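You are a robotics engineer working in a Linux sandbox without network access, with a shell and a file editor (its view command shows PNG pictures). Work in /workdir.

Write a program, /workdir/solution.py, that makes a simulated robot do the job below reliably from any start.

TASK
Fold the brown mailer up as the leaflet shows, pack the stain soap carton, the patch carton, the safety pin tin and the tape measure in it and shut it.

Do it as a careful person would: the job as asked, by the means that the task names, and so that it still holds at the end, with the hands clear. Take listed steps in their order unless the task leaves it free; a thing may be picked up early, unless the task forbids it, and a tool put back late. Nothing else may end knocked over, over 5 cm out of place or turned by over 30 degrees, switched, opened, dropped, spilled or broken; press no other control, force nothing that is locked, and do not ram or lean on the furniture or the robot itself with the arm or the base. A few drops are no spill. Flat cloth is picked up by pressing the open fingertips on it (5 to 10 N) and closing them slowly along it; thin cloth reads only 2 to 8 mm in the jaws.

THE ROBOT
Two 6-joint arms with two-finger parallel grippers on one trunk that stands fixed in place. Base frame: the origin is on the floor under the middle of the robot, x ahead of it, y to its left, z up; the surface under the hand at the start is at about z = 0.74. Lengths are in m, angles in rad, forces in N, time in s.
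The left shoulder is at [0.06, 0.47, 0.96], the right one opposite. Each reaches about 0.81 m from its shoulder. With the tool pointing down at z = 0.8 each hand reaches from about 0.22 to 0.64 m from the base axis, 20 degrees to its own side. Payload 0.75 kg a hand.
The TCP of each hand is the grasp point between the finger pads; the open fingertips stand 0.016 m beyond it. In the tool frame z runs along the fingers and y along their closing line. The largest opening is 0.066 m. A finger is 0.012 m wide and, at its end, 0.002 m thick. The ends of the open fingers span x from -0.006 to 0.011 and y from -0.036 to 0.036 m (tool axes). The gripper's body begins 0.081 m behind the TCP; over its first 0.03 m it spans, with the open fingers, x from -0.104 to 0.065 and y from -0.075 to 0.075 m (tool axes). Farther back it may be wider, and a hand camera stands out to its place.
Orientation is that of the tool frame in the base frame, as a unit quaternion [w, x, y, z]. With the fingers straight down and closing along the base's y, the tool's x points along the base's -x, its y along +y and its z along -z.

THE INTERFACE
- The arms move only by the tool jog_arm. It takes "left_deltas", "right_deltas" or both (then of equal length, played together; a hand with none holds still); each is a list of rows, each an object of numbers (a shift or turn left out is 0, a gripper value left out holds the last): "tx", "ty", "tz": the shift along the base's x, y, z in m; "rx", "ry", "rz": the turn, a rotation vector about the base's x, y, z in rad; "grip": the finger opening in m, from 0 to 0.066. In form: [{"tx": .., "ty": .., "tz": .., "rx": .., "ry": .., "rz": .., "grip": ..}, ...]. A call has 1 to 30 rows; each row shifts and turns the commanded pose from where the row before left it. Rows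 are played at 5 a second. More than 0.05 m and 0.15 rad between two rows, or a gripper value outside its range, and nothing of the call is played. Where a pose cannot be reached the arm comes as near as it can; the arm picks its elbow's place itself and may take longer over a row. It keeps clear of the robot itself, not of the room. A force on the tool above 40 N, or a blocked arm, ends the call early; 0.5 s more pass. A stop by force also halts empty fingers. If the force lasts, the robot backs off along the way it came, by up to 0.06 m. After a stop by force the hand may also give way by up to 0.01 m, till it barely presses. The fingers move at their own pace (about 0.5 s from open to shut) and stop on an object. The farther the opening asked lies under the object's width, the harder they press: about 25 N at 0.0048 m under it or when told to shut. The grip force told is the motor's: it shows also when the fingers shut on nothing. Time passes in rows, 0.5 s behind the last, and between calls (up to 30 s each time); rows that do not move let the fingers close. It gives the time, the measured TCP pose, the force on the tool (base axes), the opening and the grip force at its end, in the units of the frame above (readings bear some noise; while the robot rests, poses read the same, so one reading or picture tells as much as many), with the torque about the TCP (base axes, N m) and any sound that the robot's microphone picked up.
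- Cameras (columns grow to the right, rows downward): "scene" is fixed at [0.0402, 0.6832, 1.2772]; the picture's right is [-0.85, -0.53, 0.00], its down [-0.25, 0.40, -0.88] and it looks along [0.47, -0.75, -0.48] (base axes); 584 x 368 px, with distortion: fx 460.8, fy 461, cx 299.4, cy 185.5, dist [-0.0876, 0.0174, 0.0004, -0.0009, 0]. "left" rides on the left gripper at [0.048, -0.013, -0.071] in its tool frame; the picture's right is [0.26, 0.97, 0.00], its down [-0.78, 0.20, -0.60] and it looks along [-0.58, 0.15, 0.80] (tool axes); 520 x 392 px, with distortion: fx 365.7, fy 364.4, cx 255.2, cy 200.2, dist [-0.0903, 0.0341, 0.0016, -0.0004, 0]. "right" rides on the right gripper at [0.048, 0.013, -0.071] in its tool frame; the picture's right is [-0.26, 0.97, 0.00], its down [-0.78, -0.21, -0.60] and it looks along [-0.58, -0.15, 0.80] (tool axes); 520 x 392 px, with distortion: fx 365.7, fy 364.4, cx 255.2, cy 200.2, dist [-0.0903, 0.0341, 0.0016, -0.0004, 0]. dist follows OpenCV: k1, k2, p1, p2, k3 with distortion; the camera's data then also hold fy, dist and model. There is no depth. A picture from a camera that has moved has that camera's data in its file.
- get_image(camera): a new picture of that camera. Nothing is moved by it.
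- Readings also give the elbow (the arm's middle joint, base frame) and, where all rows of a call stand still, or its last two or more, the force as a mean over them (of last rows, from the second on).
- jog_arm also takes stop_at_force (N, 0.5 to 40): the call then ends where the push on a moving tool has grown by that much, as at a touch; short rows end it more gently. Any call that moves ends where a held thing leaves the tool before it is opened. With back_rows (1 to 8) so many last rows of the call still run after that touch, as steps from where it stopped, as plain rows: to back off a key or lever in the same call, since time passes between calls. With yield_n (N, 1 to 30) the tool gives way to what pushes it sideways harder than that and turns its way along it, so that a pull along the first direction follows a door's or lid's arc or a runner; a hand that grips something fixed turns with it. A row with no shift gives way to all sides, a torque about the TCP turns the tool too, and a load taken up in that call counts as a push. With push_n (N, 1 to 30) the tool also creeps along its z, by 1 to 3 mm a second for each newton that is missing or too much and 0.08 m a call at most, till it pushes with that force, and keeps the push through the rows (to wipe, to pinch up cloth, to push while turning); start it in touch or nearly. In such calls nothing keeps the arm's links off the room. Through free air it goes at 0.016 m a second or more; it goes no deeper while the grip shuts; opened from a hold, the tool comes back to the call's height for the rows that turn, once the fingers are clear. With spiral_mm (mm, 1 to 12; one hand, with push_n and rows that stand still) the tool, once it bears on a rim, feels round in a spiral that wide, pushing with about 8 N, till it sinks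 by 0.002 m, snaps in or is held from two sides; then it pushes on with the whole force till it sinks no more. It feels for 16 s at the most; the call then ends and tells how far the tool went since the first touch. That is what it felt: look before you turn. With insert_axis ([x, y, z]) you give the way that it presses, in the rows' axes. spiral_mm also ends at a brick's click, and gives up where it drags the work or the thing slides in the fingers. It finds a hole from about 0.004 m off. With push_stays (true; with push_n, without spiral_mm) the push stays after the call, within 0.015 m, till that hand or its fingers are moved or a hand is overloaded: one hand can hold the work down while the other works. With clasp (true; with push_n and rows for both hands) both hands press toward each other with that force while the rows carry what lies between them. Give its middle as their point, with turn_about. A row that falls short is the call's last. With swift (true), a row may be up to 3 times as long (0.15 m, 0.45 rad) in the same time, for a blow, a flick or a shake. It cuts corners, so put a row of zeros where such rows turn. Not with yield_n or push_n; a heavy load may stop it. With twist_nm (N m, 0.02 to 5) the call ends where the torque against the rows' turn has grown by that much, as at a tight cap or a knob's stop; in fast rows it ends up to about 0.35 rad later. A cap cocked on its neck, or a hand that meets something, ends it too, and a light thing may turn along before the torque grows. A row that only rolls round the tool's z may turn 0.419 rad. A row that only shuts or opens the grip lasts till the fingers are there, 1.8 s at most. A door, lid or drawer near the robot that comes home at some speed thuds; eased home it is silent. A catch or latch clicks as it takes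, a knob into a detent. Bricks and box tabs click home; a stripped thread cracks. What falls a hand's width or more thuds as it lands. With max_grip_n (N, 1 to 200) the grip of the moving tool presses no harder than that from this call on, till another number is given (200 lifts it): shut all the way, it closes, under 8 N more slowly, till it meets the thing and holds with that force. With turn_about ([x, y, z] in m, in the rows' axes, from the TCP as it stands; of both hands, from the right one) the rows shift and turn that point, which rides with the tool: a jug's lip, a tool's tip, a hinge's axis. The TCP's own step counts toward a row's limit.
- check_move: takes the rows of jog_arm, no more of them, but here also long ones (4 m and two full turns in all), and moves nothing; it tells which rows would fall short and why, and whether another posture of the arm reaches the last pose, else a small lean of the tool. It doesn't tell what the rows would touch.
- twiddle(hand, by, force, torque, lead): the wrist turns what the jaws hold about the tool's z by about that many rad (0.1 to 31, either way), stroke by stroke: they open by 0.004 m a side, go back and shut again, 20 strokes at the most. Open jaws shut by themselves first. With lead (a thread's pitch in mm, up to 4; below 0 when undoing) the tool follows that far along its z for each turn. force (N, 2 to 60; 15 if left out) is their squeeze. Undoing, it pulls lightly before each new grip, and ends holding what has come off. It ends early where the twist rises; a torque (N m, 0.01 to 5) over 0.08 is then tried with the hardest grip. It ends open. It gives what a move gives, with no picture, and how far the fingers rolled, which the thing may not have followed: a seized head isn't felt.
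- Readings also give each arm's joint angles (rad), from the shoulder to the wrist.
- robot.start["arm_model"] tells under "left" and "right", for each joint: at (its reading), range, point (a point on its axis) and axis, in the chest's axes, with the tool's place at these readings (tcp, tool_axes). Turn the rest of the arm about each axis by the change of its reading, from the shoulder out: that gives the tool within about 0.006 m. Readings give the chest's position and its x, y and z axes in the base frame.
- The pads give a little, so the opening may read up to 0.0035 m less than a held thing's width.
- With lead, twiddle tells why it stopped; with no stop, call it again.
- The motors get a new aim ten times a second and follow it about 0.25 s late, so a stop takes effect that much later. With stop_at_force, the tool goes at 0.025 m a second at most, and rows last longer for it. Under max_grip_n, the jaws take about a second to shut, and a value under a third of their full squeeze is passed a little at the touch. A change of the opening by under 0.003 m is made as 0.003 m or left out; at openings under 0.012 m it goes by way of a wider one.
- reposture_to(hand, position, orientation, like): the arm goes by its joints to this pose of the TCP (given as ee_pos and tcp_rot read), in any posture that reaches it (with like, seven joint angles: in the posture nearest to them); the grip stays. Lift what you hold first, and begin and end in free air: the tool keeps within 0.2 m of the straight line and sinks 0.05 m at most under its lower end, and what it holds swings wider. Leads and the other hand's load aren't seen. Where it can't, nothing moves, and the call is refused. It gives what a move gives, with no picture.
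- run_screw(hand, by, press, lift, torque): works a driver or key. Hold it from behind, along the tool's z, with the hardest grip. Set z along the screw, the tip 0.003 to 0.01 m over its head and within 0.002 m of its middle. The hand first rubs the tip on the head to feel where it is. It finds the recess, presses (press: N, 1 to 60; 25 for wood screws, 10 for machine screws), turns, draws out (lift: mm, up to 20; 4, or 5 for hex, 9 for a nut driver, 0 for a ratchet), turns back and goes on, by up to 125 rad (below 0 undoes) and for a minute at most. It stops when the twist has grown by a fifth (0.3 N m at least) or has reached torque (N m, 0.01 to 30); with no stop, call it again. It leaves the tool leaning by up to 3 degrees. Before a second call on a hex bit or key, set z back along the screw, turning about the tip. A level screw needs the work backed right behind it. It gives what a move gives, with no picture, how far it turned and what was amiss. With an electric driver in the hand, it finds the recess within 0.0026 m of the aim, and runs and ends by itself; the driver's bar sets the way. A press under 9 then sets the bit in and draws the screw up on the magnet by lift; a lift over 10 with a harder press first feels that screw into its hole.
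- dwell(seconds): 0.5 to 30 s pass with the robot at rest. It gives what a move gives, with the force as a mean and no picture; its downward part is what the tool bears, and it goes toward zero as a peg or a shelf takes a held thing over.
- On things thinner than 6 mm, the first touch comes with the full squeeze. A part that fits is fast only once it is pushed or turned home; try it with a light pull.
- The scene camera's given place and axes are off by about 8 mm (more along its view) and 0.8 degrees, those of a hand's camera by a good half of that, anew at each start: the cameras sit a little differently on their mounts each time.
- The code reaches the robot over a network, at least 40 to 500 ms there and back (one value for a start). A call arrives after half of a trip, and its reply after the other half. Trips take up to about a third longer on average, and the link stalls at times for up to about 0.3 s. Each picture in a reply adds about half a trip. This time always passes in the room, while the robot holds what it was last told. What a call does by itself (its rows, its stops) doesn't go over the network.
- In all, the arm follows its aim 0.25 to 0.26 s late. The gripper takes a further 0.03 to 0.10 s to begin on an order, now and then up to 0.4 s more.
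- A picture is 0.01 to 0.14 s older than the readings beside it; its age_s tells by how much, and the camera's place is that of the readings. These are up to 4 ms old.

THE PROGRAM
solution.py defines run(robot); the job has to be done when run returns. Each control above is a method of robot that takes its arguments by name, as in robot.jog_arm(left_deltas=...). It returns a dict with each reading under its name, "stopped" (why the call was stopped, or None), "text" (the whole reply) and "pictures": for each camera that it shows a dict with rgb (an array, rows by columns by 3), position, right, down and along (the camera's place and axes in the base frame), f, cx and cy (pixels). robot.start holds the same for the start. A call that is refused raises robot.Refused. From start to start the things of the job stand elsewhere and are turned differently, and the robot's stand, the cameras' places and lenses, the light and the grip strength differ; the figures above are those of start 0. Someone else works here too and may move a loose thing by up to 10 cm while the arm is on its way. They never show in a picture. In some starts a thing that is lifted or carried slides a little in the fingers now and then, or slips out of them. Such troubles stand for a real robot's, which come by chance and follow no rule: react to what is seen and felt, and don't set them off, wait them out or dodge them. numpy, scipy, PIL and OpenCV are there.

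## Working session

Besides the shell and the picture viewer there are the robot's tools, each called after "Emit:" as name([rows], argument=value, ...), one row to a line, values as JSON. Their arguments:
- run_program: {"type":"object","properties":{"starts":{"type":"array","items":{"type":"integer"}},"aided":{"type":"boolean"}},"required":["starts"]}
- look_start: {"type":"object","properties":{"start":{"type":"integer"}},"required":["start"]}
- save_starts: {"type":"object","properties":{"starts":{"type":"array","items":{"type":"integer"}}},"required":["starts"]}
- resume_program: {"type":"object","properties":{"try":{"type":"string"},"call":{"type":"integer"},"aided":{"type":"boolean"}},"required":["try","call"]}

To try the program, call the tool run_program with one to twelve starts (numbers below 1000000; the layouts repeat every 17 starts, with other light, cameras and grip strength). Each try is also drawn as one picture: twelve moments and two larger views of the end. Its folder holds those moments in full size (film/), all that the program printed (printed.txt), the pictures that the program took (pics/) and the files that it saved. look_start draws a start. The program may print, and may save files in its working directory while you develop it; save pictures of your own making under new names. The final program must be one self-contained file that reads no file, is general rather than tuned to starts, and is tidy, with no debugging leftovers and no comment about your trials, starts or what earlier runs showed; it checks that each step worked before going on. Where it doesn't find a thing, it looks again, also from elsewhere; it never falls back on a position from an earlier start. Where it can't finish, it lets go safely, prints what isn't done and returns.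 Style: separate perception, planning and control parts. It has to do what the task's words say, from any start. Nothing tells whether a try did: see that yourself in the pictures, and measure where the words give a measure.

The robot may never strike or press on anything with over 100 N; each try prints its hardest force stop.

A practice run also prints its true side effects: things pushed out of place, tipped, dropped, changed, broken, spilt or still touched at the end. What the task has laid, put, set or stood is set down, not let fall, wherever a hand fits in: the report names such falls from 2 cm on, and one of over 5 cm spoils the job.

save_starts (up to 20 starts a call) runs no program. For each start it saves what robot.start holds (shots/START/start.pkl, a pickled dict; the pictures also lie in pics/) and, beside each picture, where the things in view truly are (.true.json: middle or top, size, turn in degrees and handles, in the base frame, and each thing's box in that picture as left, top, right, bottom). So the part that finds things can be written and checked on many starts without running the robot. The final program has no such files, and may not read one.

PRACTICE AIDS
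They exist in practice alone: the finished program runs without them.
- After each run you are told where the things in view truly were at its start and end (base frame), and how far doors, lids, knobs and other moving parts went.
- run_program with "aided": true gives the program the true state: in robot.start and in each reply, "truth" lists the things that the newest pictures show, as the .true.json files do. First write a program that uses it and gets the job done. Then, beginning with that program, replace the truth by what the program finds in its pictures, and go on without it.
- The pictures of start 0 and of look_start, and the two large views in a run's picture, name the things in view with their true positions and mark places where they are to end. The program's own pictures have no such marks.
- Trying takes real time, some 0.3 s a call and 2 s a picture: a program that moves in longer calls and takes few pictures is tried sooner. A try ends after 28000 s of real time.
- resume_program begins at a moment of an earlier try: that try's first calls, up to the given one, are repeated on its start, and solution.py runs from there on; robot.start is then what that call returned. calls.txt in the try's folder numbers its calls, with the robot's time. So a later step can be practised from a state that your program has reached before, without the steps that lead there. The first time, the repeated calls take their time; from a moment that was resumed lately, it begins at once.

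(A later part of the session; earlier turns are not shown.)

```bash
cd /workdir && cat src/a_geometry.py src/c_control.py
```

```text
"""Folds the brown mailer, packs the four goods into it and shuts it."""
import cv2
import numpy as np
from scipy.spatial.transform import Rotation

# =====================================================================================================
# Geometry: the arms and the mailer. Lengths are in mm, the mailer's angles in degrees.
# =====================================================================================================

DEG = np.pi / 180
TABLE = 740.0
UP = np.array([0.0, 0.0, 1.0])
HANDS = ("left", "right")
SIDE = {"left": 1, "right": -1}
OTHER = {"left": "right", "right": "left"}


def sin(degrees):
    return np.sin(degrees * DEG)


def cos(degrees):
    return np.cos(degrees * DEG)


def unit(vector):
    vector = np.asarray(vector, float)
    return vector / np.linalg.norm(vector)


def cross(a, b):
    return np.array([a[1] * b[2] - a[2] * b[1], a[2] * b[0] - a[0] * b[2], a[0] * b[1] - a[1] * b[0]])


def turn(vector):
    """The rotation matrix of a rotation vector (rad)."""
    return cv2.Rodrigues(np.asarray(vector, float))[0]


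def turn_of(matrix):
    return Rotation.from_matrix(matrix).as_rotvec()


def heading(degrees):
    return np.array([cos(degrees), sin(degrees), 0.0])


def bearing(vector):
    return np.arctan2(vector[1], vector[0]) / DEG


def tool_axes(pointing, closing):
    z = unit(pointing)
    y = unit(closing - np.dot(closing, z) * z)
    return np.c_[cross(y, z), y, z]


class Chain:
    """Kinematics of one arm."""
    UPPER, FORE, HAND = np.array([59.55, 0.0, 300.0]), 300.0, 199.7
    RANGE = np.array([[-3.05, 3.05], [-1.81, 1.22], [0.04, 3.10], [-3.05, 3.05], [-1.83, 2.19], [-3.05, 3.05]])
    FLANGE = np.array([[0.0, 0, 1], [0, 1, 0], [-1, 0, 0]])

    def __init__(self, hand):
        self.sign = -SIDE[hand]
        self.shoulder = np.array([60.0, 470.0 * SIDE[hand], 960.0])

    def links(self, q):
        """The TCP, the tool's axes, and each joint's axis and a point on it."""
        s = self.sign
        waist = turn([0, 0, s * q[0]])
        elbow = self.shoulder + waist @ turn([0, q[1], 0]) @ self.UPPER
        fore = waist @ turn([0, q[1] + q[2] - np.pi / 2, 0])
        wrist = elbow + self.FORE * fore[:, 0]
        rolled = fore @ turn([s * q[3], 0, 0])
        bent = rolled @ turn([0, q[4], 0])
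        axes = np.array([s * UP, waist[:, 1], waist[:, 1], s * fore[:, 0], rolled[:, 1], s * bent[:, 0]])
        points = np.array([self.shoulder, self.shoulder, elbow, wrist, wrist, wrist])
        return wrist + self.HAND * bent[:, 0], bent @ turn([s * q[5], 0, 0]) @ self.FLANGE, axes, points

    def pose(self, q):
        return self.links(q)[:2]

    def joints(self, place, axes):
        """The joint angles for a pose, or None where it is out of reach."""
        wrist = place - self.HAND * axes[:, 2] - self.shoulder
        upper, offset = np.linalg.norm(self.UPPER), np.arctan2(self.UPPER[0], self.UPPER[2])
        bend = (wrist @ wrist - upper ** 2 - self.FORE ** 2) / (2 * upper * self.FORE)
        if abs(bend) > 1:
            return None
        bend, waist = np.arccos(bend), np.arctan2(wrist[1], wrist[0])
        lift = np.arctan2(np.hypot(*wrist[:2]), wrist[2])
        lift -= np.arctan2(self.FORE * np.sin(bend), upper + self.FORE * np.cos(bend))
        m = (turn([0, 0, waist]) @ turn([0, lift + bend - np.pi / 2, 0])).T @ axes @ self.FLANGE.T
        q = np.array([self.sign * waist, lift - offset, bend + offset, self.sign * np.arctan2(m[1, 0], -m[2, 0]),
                      np.arccos(np.clip(m[0, 0], -1, 1)), self.sign * np.arctan2(m[0, 1], m[0, 2])])
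        return q if np.all((q > self.RANGE[:, 0]) & (q < self.RANGE[:, 1])) else None


CARD = 3.0
WALL_U, WALL_HEIGHT = 66.5, 62.8
LID_U, TUCK_U = 129.3, 259.3
EAR_V, OUTER_V, TOP_V, INNER_V, WING_V = 100.0, 103.3, 166.3, 173.1, 92.0


def mailer_panels():
    """name: (parent, a point of the crease, the crease's axis, the outline), all in the flat blank's frame:
    u towards the lid, v to the left, w up. Parents come before their children."""
    def both(half):
        return half + [(u, -v) for u, v in half[::-1]]

    panels = {
        "base": (None, (0, 0), (0, 0), both([(-WALL_U, OUTER_V), (WALL_U, OUTER_V)])),
        "front": ("base", (-WALL_U, 0), (0, 1),
                  both([(-118.3, 0.1), (-121.5, 7.8), (-LID_U, 11), (-LID_U, EAR_V), (-WALL_U, EAR_V)])),
        "back": ("base", (WALL_U, 0), (0, -1), both([(WALL_U, EAR_V), (LID_U, EAR_V)])),
        "lid": ("back", (LID_U, 0), (0, -1), both([(LID_U, WING_V), (TUCK_U, WING_V)])),
        "tuck": ("lid", (TUCK_U, 0), (0, -1),
                 both([(TUCK_U, 87.3), (294.8, 87.3), (304.9, 84.4), (312.6, 76.5), (315.3, 66.5)])),
    }
    ear = [(69, EAR_V), (69, 158), (71, 160.8), (111, 160.8), (124.4, 136.3), (127, EAR_V)]
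    tabs = [(u, v) for a, b in ((-45, -24), (24, 45)) for u, v in ((a, 232.4), (a + 1, 234.2), (b - 1, 234.2), (b, 232.4))]
    flaps = {
        "front ear": ("front", EAR_V, [(-u, v) for u, v in ear[::-1]]),
        "back ear": ("back", EAR_V, ear),
        "outer": ("base", OUTER_V, [(-67, OUTER_V), (-67, TOP_V), (67, TOP_V), (67, OUTER_V)]),
        "top": ("{} outer", TOP_V, [(-63.3, TOP_V), (-63, INNER_V), (63, INNER_V), (63.3, TOP_V)]),
        "inner": ("{} top", INNER_V, [(-63, INNER_V), (-60.3, 232.4), *tabs, (60.3, 232.4), (63, INNER_V)]),
        "wing": ("lid", WING_V, [(131.7, WING_V), (133.1, 102.7), (141.2, 115.5), (150.9, 124.4), (161.2, 132.4),
                                 (186.6, 147), (235.3, 147), (253.7, WING_V)]),
    }
    for side, s in SIDE.items():
        for name, (parent, crease, outline) in flaps.items():
            panels[f"{side} {name}"] = (parent.format(side), (0, s * crease), (s, 0), [(u, s * v) for u, v in outline[::s]])
    return {name: (parent, np.array([*point, CARD / 2]), np.array([*axis, 0.0]), np.array(outline, float))
            for name, (parent, point, axis, outline) in panels.items()}


PANELS = mailer_panels()
CREASES = list(PANELS)[1:]


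class Mailer:
    """Where the mailer is on the table and how far each of its creases is folded."""

    def __init__(self, x, y, yaw, folds=None):
        self.origin, self.yaw = np.array([x, y, TABLE], float), float(yaw)
        self.folds = {name: 0.0 for name in CREASES} | (folds or {})

    def but(self, folds):
        return Mailer(*self.origin[:2], self.yaw, self.folds | folds)

    @property
    def axes(self):
        return turn(UP * self.yaw * DEG)

    def at(self, u, v, w=0.0):
        return self.origin + self.axes @ (u, v, w)

    def along(self, u, v, w=0.0):
        return self.axes @ (u, v, w)

    def local(self, place):
        return (place - self.origin) @ self.axes

    def frames(self):
        """For each panel, the turn and shift that take a point of the flat blank to where it is now."""
        frames = {"base": (self.axes, self.origin)}
        for name in CREASES:
            parent, point, axis, _ = PANELS[name]
            axes, origin = frames[parent]
            folded = axes @ turn(axis * self.folds[name] * DEG)
            frames[name] = (folded, origin + axes @ point - folded @ point)
        return frames

    def on(self, panel, u, v, w=CARD / 2):
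        axes, origin = self.frames()[panel]
        return origin + axes @ (u, v, w)
from a_geometry import *


# =====================================================================================================
# Control: soft, sagging joints are steered by a model of their give and friction.
# =====================================================================================================

STILL = {"tx": 0.0}


class Trouble(Exception):
    """A step could not be done."""


class Aim:
    """A pose for a hand: a point of its fingers (in tool axes) at a place, with the force that it is to exert."""

    def __init__(self, place, axes, tip=(0, 0, 0), grip=None, push=(0, 0, 0), pace=None, twist=None, by_joints=False, leaning=False):
        self.place, self.axes, self.tip = place - axes @ tip, axes, np.asarray(tip, float)
        self.grip, self.push = grip, np.asarray(push, float)
        self.pace, self.twist, self.by_joints, self.leaning = pace, twist, by_joints, leaning

    def drawn_back(self, distance, by_joints=True):
        """The same aim, further back along the fingers."""
        return Aim(self.place - distance * self.axes[:, 2], self.axes, grip=self.grip, by_joints=by_joints)


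class Grip:
    """The hand stands still until its fingers have reached an opening or met something."""

    def __init__(self, opening):
        self.opening = opening


def fingertip(opening=0.0, finger=0):
    """The end of the finger on the tool's +y (1) or -y (-1) side, or the middle between them (0)."""
    return np.array([3.2, finger * opening / 2, 16.0])


class Arm:
    SAG = np.array([0.0027, 0.0027, 0.0033, 0.0135, 0.0072, 0.0135])
    GIVE = np.array([0.009, 0.0042, 0.0048, 0.035, 0.013, 0.035])
    FRICTION = np.array([0.0051, 0.0012, 0.004, 0.0022, 0.002, 0.005])
    FRICTION_PER_LOAD = np.array([0, 0.0015, 0.0008, 0.0015, 0.0015, 0])

    def __init__(self, hand, reply):
        self.hand, self.chain = hand, Chain(hand)
        self.errors = np.zeros(18)
        self.read(reply)
        self.anchor()

    def read(self, reply):
        w, x, y, z = reply[self.hand + "_tcp_rot"]
        self.q = np.array(reply[self.hand + "_joint angles"])[[0, 1, 3, 4, 5, 6]]
        solved = self.chain.joints(1000 * np.array(reply[self.hand + "_ee_pos"]), Rotation.from_quat([x, y, z, w]).as_matrix())
        if solved is not None and np.abs(solved - self.q).max() < 0.01:
            self.q = (self.q + solved) / 2
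        self.force = np.array(reply.get(self.hand + "_mean force", reply[self.hand + "_wrist_force"]))
        self.moment = np.array(reply[self.hand + "_moment"])
        self.opening, self.squeeze = 1000 * reply[self.hand + "_opening"], reply[self.hand + "_grasp_force"]

    def anchor(self):
        """Starts afresh from the measured pose, as the robot does after a stop."""
        self.slip, self.goal, self.push, self.settled = np.zeros(6), self.q.copy(), np.zeros(3), 0
        self.command = self.chain.pose(self.servo(self.q))

    def load(self, q):
        """The joint torques (N m) from the arm's weight."""
        _, tool, axes, points = self.chain.links(q)
        shoulder, elbow, wrist = points[0], points[2], points[3]
        masses = ((0.79, shoulder + 0.69 * (elbow - shoulder), 2), (0.32, elbow + 0.35 * (wrist - elbow), 3),
                  (0.41, elbow + 0.84 * (wrist - elbow), 4), (0.12, wrist + 46 * tool[:, 2], 5),
                  (0.6, wrist + 110 * tool[:, 2] - 15 * tool[:, 0], 6))
        moments = np.zeros((6, 3))
        for mass, centre, joints in masses:
            moments[:joints, :2] += 9.81 * mass * (centre - points[:joints])[:, 1::-1] * (-1, 1)
        return (moments * axes).sum(1) / 1000

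    def servo(self, q, push=np.zeros(3), tip=np.zeros(3)):
        """The joint angles to ask for, so that the arm stands at q and pushes with a point of its fingers."""
        place, tool, axes, points = self.chain.links(q)
        load, effort = self.load(q), (np.cross(place + tool @ tip - points, push) * axes).sum(1) / 1000
        friction = self.slip * (self.FRICTION + self.FRICTION_PER_LOAD * np.abs(load - effort))
        return q - self.SAG * load + self.GIVE * effort + friction

    def pose(self, q=None, errors=None):
        """The true pose of the TCP. errors: joint offsets, shift and turn of the arm's foot, and the joints' flex."""
        q, errors = self.q if q is None else q, self.errors if errors is None else errors
        place, axes = self.chain.pose(q + errors[:6] + errors[12:18] * self.load(q))
        foot = turn(errors[9:12])
        return self.chain.shoulder + errors[6:9] + foot @ (place - self.chain.shoulder), foot @ axes

    def where(self, tip):
        place, axes = self.pose()
        return place + axes @ tip

    def readings_for(self, place, axes):
        foot = turn(self.errors[9:12])
        q = self.chain.joints(self.chain.shoulder + (place - self.errors[6:9] - self.chain.shoulder) @ foot, foot.T @ axes)
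        if q is None:
            raise Trouble(f"the {self.hand} hand cannot reach {np.round(place)}")
        q = q - self.errors[:6]
        return q - self.errors[12:18] * self.load(q)

    def steps(self, aim, pace, twist):
        """How many rows it takes to reach an aim, at pace mm and twist rad a row at most."""
        if isinstance(aim, Grip):
            return 1
        place, axes = self.pose(self.goal)
        joints = np.abs(self.readings_for(aim.place, aim.axes) - self.goal).max() if aim.by_joints else 0
        count = max(np.linalg.norm(aim.place - place) / (aim.pace or pace), np.linalg.norm(aim.push - self.push) / 6,
                    max(np.linalg.norm(turn_of(aim.axes @ axes.T)), joints) / (aim.twist or twist), 1)
        return int(np.ceil(count - 0.02))

    def rows(self, aim, count):
        """The rows of jog_arm that lead to an aim."""
        if isinstance(aim, Grip):
            return self.rows_to(*self.command, aim.opening) + [STILL] * (count - 1)
        first, last, push, rows = self.goal, self.readings_for(aim.place, aim.axes), self.push, []
        place, axes = self.pose(first)
        shift, swing = aim.place - place, turn_of(aim.axes @ axes.T)
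        for share in np.arange(1, count + 1) / count:
            if aim.by_joints:
                q = first + share * (last - first)
            else:
                q = self.readings_for(place + share * shift, turn(share * swing) @ axes)
            if not aim.leaning:
                self.slip = np.clip(self.slip + (q - self.goal) / 0.002, -1, 1)
            self.goal, self.push = q, push + share * (aim.push - push)
            rows += self.rows_to(*self.chain.pose(self.servo(q, self.push, aim.tip)), aim.grip)
        return rows

    def rows_to(self, place, axes, grip):
        step = np.r_[(place - self.command[0]) / 1000, turn_of(axes @ self.command[1].T)]
        count = int(max(np.linalg.norm(step[:3]) / 0.0495, np.linalg.norm(step[3:]) / 0.149)) + 1
        row = dict(zip(("tx", "ty", "tz", "rx", "ry", "rz"), (step / count).round(8).tolist()))
        if grip is not None:
            row["grip"] = float(grip) / 1000
        self.command = place, axes
        return [row] * count

    def settle(self):
        """In free air the readings tell where the robot's commanded pose really is."""
        self.settled += 1
        gain = max(1 / self.settled, 0.3)
        (place, axes), (seen_place, seen_axes) = self.command, self.chain.pose(self.servo(self.q))
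        self.command = place + gain * (seen_place - place), axes @ turn(gain * turn_of(axes.T @ seen_axes))


class Hands:
    def __init__(self, robot):
        self.robot = robot
        self.arms = {hand: Arm(hand, robot.start) for hand in HANDS}

    def __getitem__(self, hand):
        return self.arms[hand]

    def move(self, aims, pace=45, twist=0.14, wait=0.0, free=(), together=False, **options):
        """Leads each hand in aims through its list, in step with the other if together. free names the hands
        that end in free air. Gives the text of the replies."""
        rows = {hand: [] for hand in aims}
        for stage in range(max(map(len, aims.values()))):
            counts = {hand: self.arms[hand].steps(way[stage], pace, twist) for hand, way in aims.items() if stage < len(way)}
            for hand, count in counts.items():
                rows[hand] += self.arms[hand].rows(aims[hand][stage], max(counts.values()) if together else count)
        length = max(map(len, rows.values())) + round(5 * wait)
        rows = {hand: some + [STILL] * (length - len(some)) for hand, some in rows.items()}
        heard = ""
        for first in range(0, length, 30):
            reply = self.robot.jog_arm(**{hand + "_deltas": some[first:first + 30] for hand, some in rows.items()}, **options)
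            heard += reply["text"]
            for arm in self.arms.values():
                arm.read(reply)
            if reply["stopped"]:
                for arm in self.arms.values():
                    arm.anchor()
                raise Trouble(reply["stopped"])
        for hand in free:
            self.arms[hand].settle()
        return heard
```

```bash
cd /workdir && cat src/d_skills.py src/e_steps.py
```

```text
from c_control import *

OPEN = 66.0


class Skills:
    """Moves of the hands that are told in the mailer's frame."""

    def __init__(self, robot):
        self.robot, self.hands = robot, Hands(robot)
        self.mailer, self.holds = None, {}

    def move(self, aims, **options):
        return self.hands.move(aims, **options)

    def tool(self, lean, toward, closing=None):
        """Tool axes that point down, leaning toward a heading in the mailer's frame."""
        yaw = self.mailer.yaw
        closing = toward + 90 if closing is None else closing
        return tool_axes(sin(lean) * heading(yaw + toward) - cos(lean) * UP, heading(yaw + closing))

    def lean_to_reach(self, hand, place, toward, least):
        """The smallest lean with which the arm is not stretched out at the place."""
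        for lean in range(least, 60):
            wrist = place - 216 * self.tool(lean, toward)[:, 2]
            if np.linalg.norm(wrist - self.hands[hand].chain.shoulder) < 578:
                break
        return lean

    def rise(self, hand, height, grip=None):
        """The aim straight above the hand, with its fingertips at a height over the table."""
        place, axes = self.hands[hand].pose(self.hands[hand].goal)
        place = place + axes @ fingertip()
        return Aim(np.r_[place[:2], max(place[2], TABLE + height)], axes, fingertip(), grip)

    def over(self, hand, u, v, w):
        return Aim(self.mailer.at(u, v, w), self.tool(0, 0), fingertip(), by_joints=True)

    def park(self, hand):
        s = SIDE[hand]
        return Aim(self.mailer.at(-20, 400 * s, 170), self.tool(0, -40 * s), fingertip(), by_joints=True)

    # ----- holding the mailer down

    def hold_way(self, hand, u, v, toward, lean=0, opening=50, over=60, drag=(0, 0, 0)):
        """The way to a spot just over the place where two fingertips are to hold the mailer down."""
        place = self.mailer.at(u, v, CARD)
        axes = self.tool(max(self.lean_to_reach(hand, spot, toward, lean) for spot in (place, place + drag)), toward)
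        self.holds[hand] = place, axes
        return [Aim(place - over / -axes[2, 2] * axes[:, 2], axes, fingertip(), opening, by_joints=True),
                Aim(place + 14 * UP, axes, fingertip(), pace=30)]

    def pressing(self, hand, force=15, push=np.zeros(3), pace=8):
        place, axes = self.holds[hand]
        return Aim(place, axes, fingertip(), push=push - force * UP, pace=pace)

    def press_way(self, hand, force=18):
        return [self.pressing(hand, 0), self.pressing(hand, force)]

    def unhold_way(self, hand, height=60):
        place, axes = self.holds.pop(hand)
        return [Aim(place + 10 * UP, axes, fingertip(), pace=10), Aim(place - height / -axes[2, 2] * axes[:, 2], axes, fingertip())]

    def drag(self, x, y, yaw, force=10):
        """Slides the mailer to a new place under the holding hands."""
        start, self.mailer, ways = self.mailer, Mailer(x, y, yaw, self.mailer.folds), {}
        for hand, (place, axes) in self.holds.items():
            self.holds[hand] = self.mailer.at(*start.local(place)), self.mailer.axes @ start.axes.T @ axes
        longest = max(np.linalg.norm(self.holds[hand][0] - self.hands[hand].where(fingertip())) for hand in self.holds)
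        for hand in self.holds:
            shift = self.holds[hand][0] - self.hands[hand].where(fingertip())
            pull = 0.55 * force * shift / max(np.linalg.norm(shift), 5)
            ways[hand] = [self.pressing(hand, force, pull, max(15 * np.linalg.norm(shift) / longest, 0.1)), self.pressing(hand, force)]
        self.move(ways)

    # ----- getting a flat flap off the table

    def pry(self, hand, panel, edge, outward, depth, finger, angle=45, gap=7, force=14, squeeze=8):
        """One fingertip (the heel) presses at a flat flap's crease, the other (the toe) squeezes its edge, and
        the hand tilts. The crease keeps the flap off the table afterwards."""
        arm, out = self.hands[hand], heading(self.mailer.yaw + outward)
        span = min(depth + 1, OPEN - gap)
        wide, heel = span + gap, self.mailer.on(panel, *edge, CARD) - span * out

        def axes(tilt):
            return turn(cross(out, UP) * tilt * DEG) @ tool_axes(-UP, finger * out)

        def aim(tilt, opening, grip=None, up=0, force=0, **how):
            return Aim(heel + up * UP, axes(tilt), fingertip(opening, -finger), grip, -force * UP, **how)

        self.move({hand: [aim(1, wide, wide, 75, by_joints=True), aim(1, wide, up=10, pace=30), aim(1, wide, pace=6),
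                          aim(1, wide, force=force)]}, max_grip_n=squeeze)
        heel = arm.where(fingertip(wide, -finger))
        self.move({hand: [Aim(heel + wide * out - CARD * UP, axes(-6), fingertip(wide, finger), push=-force * UP, twist=0.06, leaning=True)]})
        step = heel[2] - arm.where(fingertip(wide, finger))[2]
        level = 0.4 - step / wide / DEG
        print(f"   heel {heel[2] - TABLE:.1f} step {step:.1f}")
        self.move({hand: [aim(level, wide, force=force, twist=0.04, leaning=True), aim(level, wide, force=force, leaning=True),
                          aim(level, span - 3, span - 16, force=force, leaning=True)]}, wait=0.8)
        caught = arm.opening
        print("   tips", self.mailer.local(arm.where(fingertip(caught, -finger))), self.mailer.local(arm.where(fingertip(caught, finger))))
        heel = arm.where(fingertip(caught, -finger))
        self.move({hand: [aim(2, caught, force=force, twist=0.04, leaning=True), aim(angle, caught, force=force, twist=0.11)]}, wait=0.2)
        held = arm.opening > caught - 3.5
        self.move({hand: [aim(0.6 * angle, caught, force=3), aim(0.6 * angle, wide, wide, 1), Grip(wide),
                          aim(0.6 * angle, wide, up=8), aim(0.6 * angle, wide, up=60)]}, free=[hand])
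        self.mailer.folds[panel] = 0.55 * (angle - 9.5) * held
        return held
from d_skills import *


class Job(Skills):
    lane = -200

    def wing_pinch(self, back, wing, away=0, grip=None, tilt=0, lid=None, **how):
        """The right hand's aim with the right wing between its fingers, for given folds of the back wall and
        the wing, and with the base tilted about the front crease."""
        state = self.mailer.but({"back": back, "lid": min(back, 8) if lid is None else lid, "right wing": wing})
        axes, pivot, swing = state.frames()["right wing"][0], state.at(-WALL_U, 0), turn(state.along(0, -tilt * DEG))
        place = pivot + swing @ (state.on("right wing", 210, -129 - away) - pivot)
        return Aim(place, swing @ tool_axes(axes[:, 1], -axes[:, 2]), fingertip(), grip, **how)

    def raise_lid(self):
        self.pry("right", "right wing", (210, -147), -90, 55, -1)
        self.look()
        self.move({"left": self.hold_way("left", -10, 60, -70) + self.press_way("left"),
                   "right": [self.rise("right", 110), self.wing_pinch(0, 42, 45, 56, by_joints=True), self.wing_pinch(0, 42, 16)]}, free=["right"])
        self.move({"right": [self.wing_pinch(0, 42, pace=10), Grip(0)]}, max_grip_n=200)
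        self.move({"right": [self.wing_pinch(*folds) for folds in ((10, 36), (25, 28), (40, 20), (60, 10), (82, 0))]}, pace=30, wait=1)
        self.move({"right": [self.wing_pinch(62, 5), self.wing_pinch(40, 10, lid=3)]}, pace=30)
        self.move({"left": self.unhold_way("left")}, free=["left"])
        self.mailer = Mailer(388, self.lane, 0, self.mailer.folds | {"back": 40, "lid": 3, "right wing": 10})
        self.move({"right": [self.wing_pinch(40, 10, lid=3)]}, pace=20)
        self.look()

    def crease_front_wall(self):
        self.move({"left": self.hold_way("left", -105, 40, -90, opening=20) + self.press_way("left")})
        self.move({"right": [self.wing_pinch(42, 10 - tilt / 5, tilt=tilt, lid=5) for tilt in (10, 20, 30, 40, 52)]}, pace=30, wait=1)
        self.move({"right": [self.wing_pinch(40, 10 - tilt / 5, tilt=tilt, lid=3) for tilt in (40, 26)]}, pace=30)
        self.move({"left": self.unhold_way("left", 90)}, free=["left"])
        self.move({"right": [self.wing_pinch(38, 10 - tilt / 5, tilt=tilt, lid=2) for tilt in (13, 0)]}, pace=30)
        self.mailer.folds["front"] = 20
        self.look()

    def overfold_back_wall(self):
        self.move({"left": self.hold_way("left", 0, 158, -90, 38, OPEN, 90) + self.press_way("left")})
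        self.move({"right": [self.wing_pinch(back, 10 - (back - 40) / 4.5) for back in np.linspace(50, 150, 8)]}, pace=30)
        self.move({"right": []}, wait=4)
        self.look()
        self.move({"right": [self.wing_pinch(back, -8, lid=(back - 90) / 8) for back in (135, 120, 105, 90)]
                   + [Grip(40), self.wing_pinch(90, -8, 60, lid=0)]}, pace=30, free=["right"])
        self.mailer.folds.update({"back": 87, "lid": 0, "right wing": 0})
        self.look()

    def pry_side_walls(self):
        self.move({"left": self.unhold_way("left", 80) + [self.park("left")], "right": [self.over("right", -35, -200, 100)]}, free=HANDS)
        self.pry("right", "right inner", (-36, -234.2), -90, 61, -1)
        self.move({"right": [self.over("right", -45, -100, 100), self.over("right", -45, 100, 100)]})
        self.pry("right", "left inner", (-36, 234.2), 90, 61, 1)
        self.look()

    def overfold_front_wall(self):
        def aim(fold, reach, lean, opening, forward=0, up=0, **how):
            axes = self.tool(lean, 0, 0)
            edge = self.mailer.but({"front": fold}).on("front", -WALL_U - reach, -28, 0)
            return Aim(edge + self.mailer.along(forward, 0, up), axes, fingertip(opening, -1), opening, **how)

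        def on_edge(fold, forward, **how):
            return aim(fold, WALL_HEIGHT, 10, 58, forward + 2.5, -15, **how)
        start = self.mailer.folds["front"]
        self.move({"right": [self.over("right", -60, -28, 90), aim(start, WALL_HEIGHT, 10, 58, -10, 50, by_joints=True), on_edge(start, -9)]}, free=["right"])
        self.move({"left": self.hold_way("left", 37, 80, -66, 34, 26, 70) + self.press_way("left")})
        push = self.mailer.along(3, 0, 0)
        self.move({"right": [on_edge(fold, 1, pace=10, push=push) for fold in (start, 35, 50)] + [on_edge(70, 1, push=push)]
                   + [aim(fold, 50, 10, opening, push=push) for fold, opening in ((90, 58), (110, 58), (142, 40))]}, pace=16, wait=2)
        self.look()
        self.move({"right": [aim(120, 56, 10, 40), aim(100, 62, 10, 40, up=10), aim(90, 62, 10, 40, -10, 35)]}, pace=20, free=["right"])
        self.mailer.folds["front"] = 76
        self.look()

    def fold_ears(self, hand):
        s = SIDE[hand]
        self.move({hand: [Aim(self.mailer.at(-30, s * 230, 110), self.tool(40, -s * 90), fingertip(), by_joints=True)]})
        for wall, end in (("back", 1), ("front", -1)):
            ear = f"{hand} {wall} ear"

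            def aim(fold, off=0, up=0, force=0, reach=42, **how):
                axes, origin = self.mailer.but({ear: fold}).frames()[ear]
                place = origin + axes @ (end * (WALL_U + 36), s * (EAR_V + reach), -2 - off)
                slew = np.interp(fold, (0, 100, 160), (-6, -6, 16))
                return Aim(place + up * UP, self.tool(55, -s * (90 - end * slew)), fingertip(), 0, force * axes[:, 2], **how)
            self.move({hand: [aim(0, 18).drawn_back(90), aim(0, 18)]}, free=[hand])
            self.move({hand: [aim(fold, force=1.5) for fold in (0, 20, 40, 60, 75)]}, pace=15)
            self.look()
            self.move({hand: [aim(fold, force=1.5) for fold in (90, 110, 125, 140, 155)]}, pace=15, wait=0.6)
            self.move({hand: [aim(125, 4), aim(95, 8), aim(90, 30, 20), aim(90, 75, 70)]}, pace=30, free=[hand])
            self.mailer.folds[ear] = 82
            self.look()

    def square_walls(self):
        """The left fingers lie across the top edges of the left ears, press and close, which draws both walls upright."""
        def aim(opening, w, force=0, **how):
            return Aim(self.mailer.at(0, EAR_V - 16, w), self.tool(68, -90), (8, 0, 16), opening, -force * UP, **how)
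        self.move({"left": [aim(OPEN, 85).drawn_back(70), aim(OPEN, 85), aim(OPEN, 74, pace=15)]}, free=["left"])
        self.move({"left": [aim(OPEN, 64, 0, pace=6), aim(OPEN, 63, 5)]}, max_grip_n=200)
        self.move({"left": [aim(opening, np.interp(opening, (4, 30, OPEN), (46, 54, 63)), 7) for opening in np.linspace(60, 4, 9)] + [aim(4, 46, 12)]})
        self.holds["left"] = self.mailer.at(0, EAR_V - 16, 46), self.tool(68, -90)
        self.mailer.folds.update(front=90, back=90)
        self.look()

    def at_side(self, hand, inward, w, lean=0, opening=0, grip=None, finger=1, **how):
        """An aim at the hand's side wall: the inner (1) or outer (-1) finger's tip, inward of that wall's crease."""
        s = SIDE[hand]
        axes = turn(self.mailer.along(0, -15 * DEG)) @ self.tool(lean, -s * 90, 90)
        return Aim(self.mailer.at(-32, s * (OUTER_V - inward), w), axes, fingertip(opening, -s * finger), opening if grip is None else grip, **how)

    def on_inner_wall(self, hand, top, inner, reach, lean, spread, force=0, finger=1):
        """A fingertip on the inner wall. The outer finger pushes with the hand opened by spread; where the inner
        finger pushes, the outer one stays outside the wall by spread."""
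        swing = top + inner
        inward = 6.8 * sin(top) + reach * sin(swing) - 2 * cos(swing)
        w = 64.5 + 6.8 * cos(top) + reach * cos(swing) + 2 * sin(swing)
        push = self.mailer.along(0, -SIDE[hand] * force * cos(swing), -force * sin(swing))
        opening = min((inward + 2 + spread) / cos(lean), OPEN) if finger == 1 else spread
        return self.at_side(hand, inward, w, lean, opening, finger=finger, push=push)

    def under_side_wall(self, hand, fold, lean, force):
        push = self.mailer.along(0, -SIDE[hand] * force * sin(fold), force * cos(fold))
        return self.at_side(hand, -57 * cos(fold) - 2 * sin(fold), 1.5 + 57 * sin(fold) - 2 * cos(fold), lean, OPEN, finger=-1, push=push)

    def raise_side_wall(self, hand):
        """The outer finger's pad gets under the flap's edge, lifts it, and goes on in under the outer wall."""
        def aim(inward, w, lean, **how):
            return self.at_side(hand, inward, w, lean, OPEN, finger=-1, **how)

        _, v, w = self.mailer.local(self.mailer.on(f"{hand} inner", -32, SIDE[hand] * 234.2, 0))
        edge = OUTER_V - abs(v)
        touch = edge + 0.72 * (w - 3)
        self.move({hand: [aim(edge - 8, 3, 36).drawn_back(70), aim(edge - 8, 3, 36)]}, free=[hand])
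        self.move({hand: [aim(touch + 2, 3, 36, pace=10), aim(touch + 10, 14, 39), aim(touch + 22, 20, 43), aim(-80, 14, 46), aim(-62, 8, 48)]
                   + [self.under_side_wall(hand, *stage) for stage in ((10, 48, 2), (20, 48, 4), (35, 48, 4), (50, 50, 3), (70, 50, 3), (88, 52, 3))]},
                  pace=14, max_grip_n=200)
        self.look()

    def roll_side_wall(self, hand):
        def aim(*where, **how):
            return self.at_side(hand, *where, **how)

        past_the_edge = (0, 15, 8, 56, OPEN, 2), (5, 25, 14, 60, OPEN, 3), (10, 28, 14, 65, OPEN, 3)
        top_strip = (0, 25, 14, 44, 16, 1.5), (12, 27, 14, 42, 14, 4), (25, 28, 14, 39, 12, 4), (45, 30, 14, 35, 8, 4), (65, 32, 14, 28, 5, 4), (85, 35, 15, 20, 3, 4)
        self.move({hand: [self.on_inner_wall(hand, *stage, finger=-1) for stage in past_the_edge]}, pace=20)
        self.look()
        self.move({hand: [Grip(0), aim(-8, 106, 58), aim(-28, 88, 48), aim(-10, 85, 46)]}, pace=20)
        self.look()
        inner_wall = (85, 50, 25, 14, 2, 3), (85, 64, 36, 7, 2, 3), (85, 75, 46, 2, 2, 2)
        self.move({hand: [self.on_inner_wall(hand, *stage) for stage in top_strip]}, pace=20)
        self.look()
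        self.move({hand: [self.on_inner_wall(hand, *stage) for stage in inner_wall]}, pace=10)
        self.look()
        self.move({hand: [aim(31, 12, 0, 33, pace=8)] + [aim(opening - 1.5, w, 0, opening, push=UP) for opening, w in ((28, 13), (23, 15), (18, 18), (14, 20))]
                   + [aim(8.3, 21, 0, 10, 0), Grip(0)]}, max_grip_n=200)
        self.look()
        heard = self.move({hand: [aim(8.3, 21, 0, 10, 0), aim(8.3, 19, 0, 10, 0, push=-16 * UP), aim(8.3, 11, 0, 10, 0, push=-19 * UP, pace=3)]}, max_grip_n=8)
        heard += self.move({hand: [aim(8.3, 12, 0, 10, 0)]})
        self.look()
        return "click" in heard

    def let_go_of_ears(self):
        place, axes = self.holds.pop("left")
        inward = self.mailer.along(0, -10)
        self.move({"left": [Aim(place + inward, axes, (8, 0, 16), push=-8 * UP, pace=5), Aim(place + inward + 12 * UP, axes, (8, 0, 16), pace=8),
                            Aim(place + 50 * UP, axes, (8, 0, 16)).drawn_back(60, False)]}, free=["left"])
        self.look()

    def slide_to(self, x, y, others=lambda: {}):
        self.mailer = Mailer(x, y, 0, self.mailer.folds)
        self.move({"right": [self.at_side("right", 8.3, 12, 0, 10, 0)]} | others(), pace=20, max_grip_n=200)
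        self.look()

    def let_go_of_wall(self, hand):
        self.move({hand: [Grip(24), self.at_side(hand, 15, 40, 0, 24), self.at_side(hand, 15, 100, 0, 24)]}, free=[hand])

    def on_wing(self, hand, lid, wing, grip, lean=22, **how):
        s = SIDE[hand]
        axes, origin = self.mailer.but({"back": np.interp(lid, (5, 20), (86, 90)), "lid": lid, f"{hand} wing": wing}).frames()[f"{hand} wing"]
        return Aim(origin + axes @ (LID_U + 92, s * (WING_V + 33), CARD / 2), axes @ tool_axes((-cos(lean), -s * sin(lean), 0), -s * UP), fingertip(), grip, **how)

    def fold_wings(self):
        lid = self.mailer.folds["lid"] + self.mailer.folds["back"] - 86
        self.move({hand: [self.at_side(hand, -50, 190, 20, 40), self.on_wing(hand, lid, 0, 40).drawn_back(50), self.on_wing(hand, lid, 0, 40, pace=25)] for hand in HANDS}, free=HANDS)
        self.look()
        self.move({hand: [Grip(0)] + [self.on_wing(hand, 2, wing, 0) for wing in (15, 35, 55, 75, 97)] for hand in HANDS}, pace=20, twist=0.11, max_grip_n=200)
        self.look()
        self.move({hand: [self.on_wing(hand, lid, wing, 0, lean) for lid, wing, lean in ((12, 97, 22), (25, 94, 22), (44, 91, 18))] for hand in HANDS}, pace=15)
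        self.look()

    def off_wing(self, hand):
        s = SIDE[hand]
        return [Grip(30), self.on_wing(hand, 44, 91, 30, 18).drawn_back(50, False),
                Aim(self.mailer.at(-20, 230 * s, 220), self.tool(35, -s * 55), fingertip(), by_joints=True)]

    def on_tuck(self, lid, tuck, grip, **how):
        axes, origin = self.mailer.but({"back": 90, "lid": lid, "tuck": tuck}).frames()["tuck"]
        return Aim(origin + axes @ (TUCK_U + 28, 75, CARD / 2), axes @ tool_axes((0, -1, 0), UP), fingertip(), grip, **how)

    def over_tuck(self, lid, tuck, off=0, force=0, **how):
        """The right fingertips on the lid and the tuck, either side of their crease."""
        frames = self.mailer.but({"back": 90, "lid": lid, "tuck": tuck}).frames()
        upper, lower = (frames[name][1] + frames[name][0] @ (TUCK_U + reach, -25, 0) for name, reach in (("lid", -31), ("tuck", 31)))
        axes = tool_axes(np.cross(upper - lower, self.mailer.along(0, -1)), lower - upper) @ turn([0, -16 * DEG, 0])
        return Aim((upper + lower) / 2 - off * axes[:, 2], axes, fingertip(), np.linalg.norm(upper - lower) - 2, force * axes[:, 2], **how)

    def tuck_in(self):
        self.move({"left": self.off_wing("left") + [self.on_tuck(42, 0, OPEN).drawn_back(110), self.on_tuck(42, 0, OPEN).drawn_back(30, False)]}, free=["left"])
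        self.look()
        self.move({"left": [self.on_tuck(41, 0, 50, pace=15), Grip(0)]})
        self.look()
        self.move({"right": self.off_wing("right") + [self.over_tuck(41, 0, 45, by_joints=True), self.over_tuck(41, 0, 10)]}, free=["right"])
        self.look()
        self.rig.mark("tuck")
        for stages in (0, 25, 50), (75, 95):
            self.move({"left": [self.on_tuck(41, tuck, 0) for tuck in stages], "right": [self.over_tuck(41, tuck, force=3) for tuck in stages]}, pace=8, twist=0.12, together=True)
            self.look()
        self.move({"right": [self.over_tuck(41, 98)],
                   "left": [Grip(10), self.on_tuck(41, 95, 10).drawn_back(30, False), self.on_tuck(41, 95, 10).drawn_back(90, False)]}, free=["left"])
        self.look()
        self.move({"right": [self.over_tuck(lid, tuck) for lid, tuck in ((44, 106), (48, 116), (55, 116), (63, 116))]}, pace=12)
        self.look()
        self.move({"right": [self.over_tuck(lid, tuck) for lid, tuck in ((70, 116), (77, 112))]}, pace=12)
        self.look()
        self.rig.mark("tucked")
```

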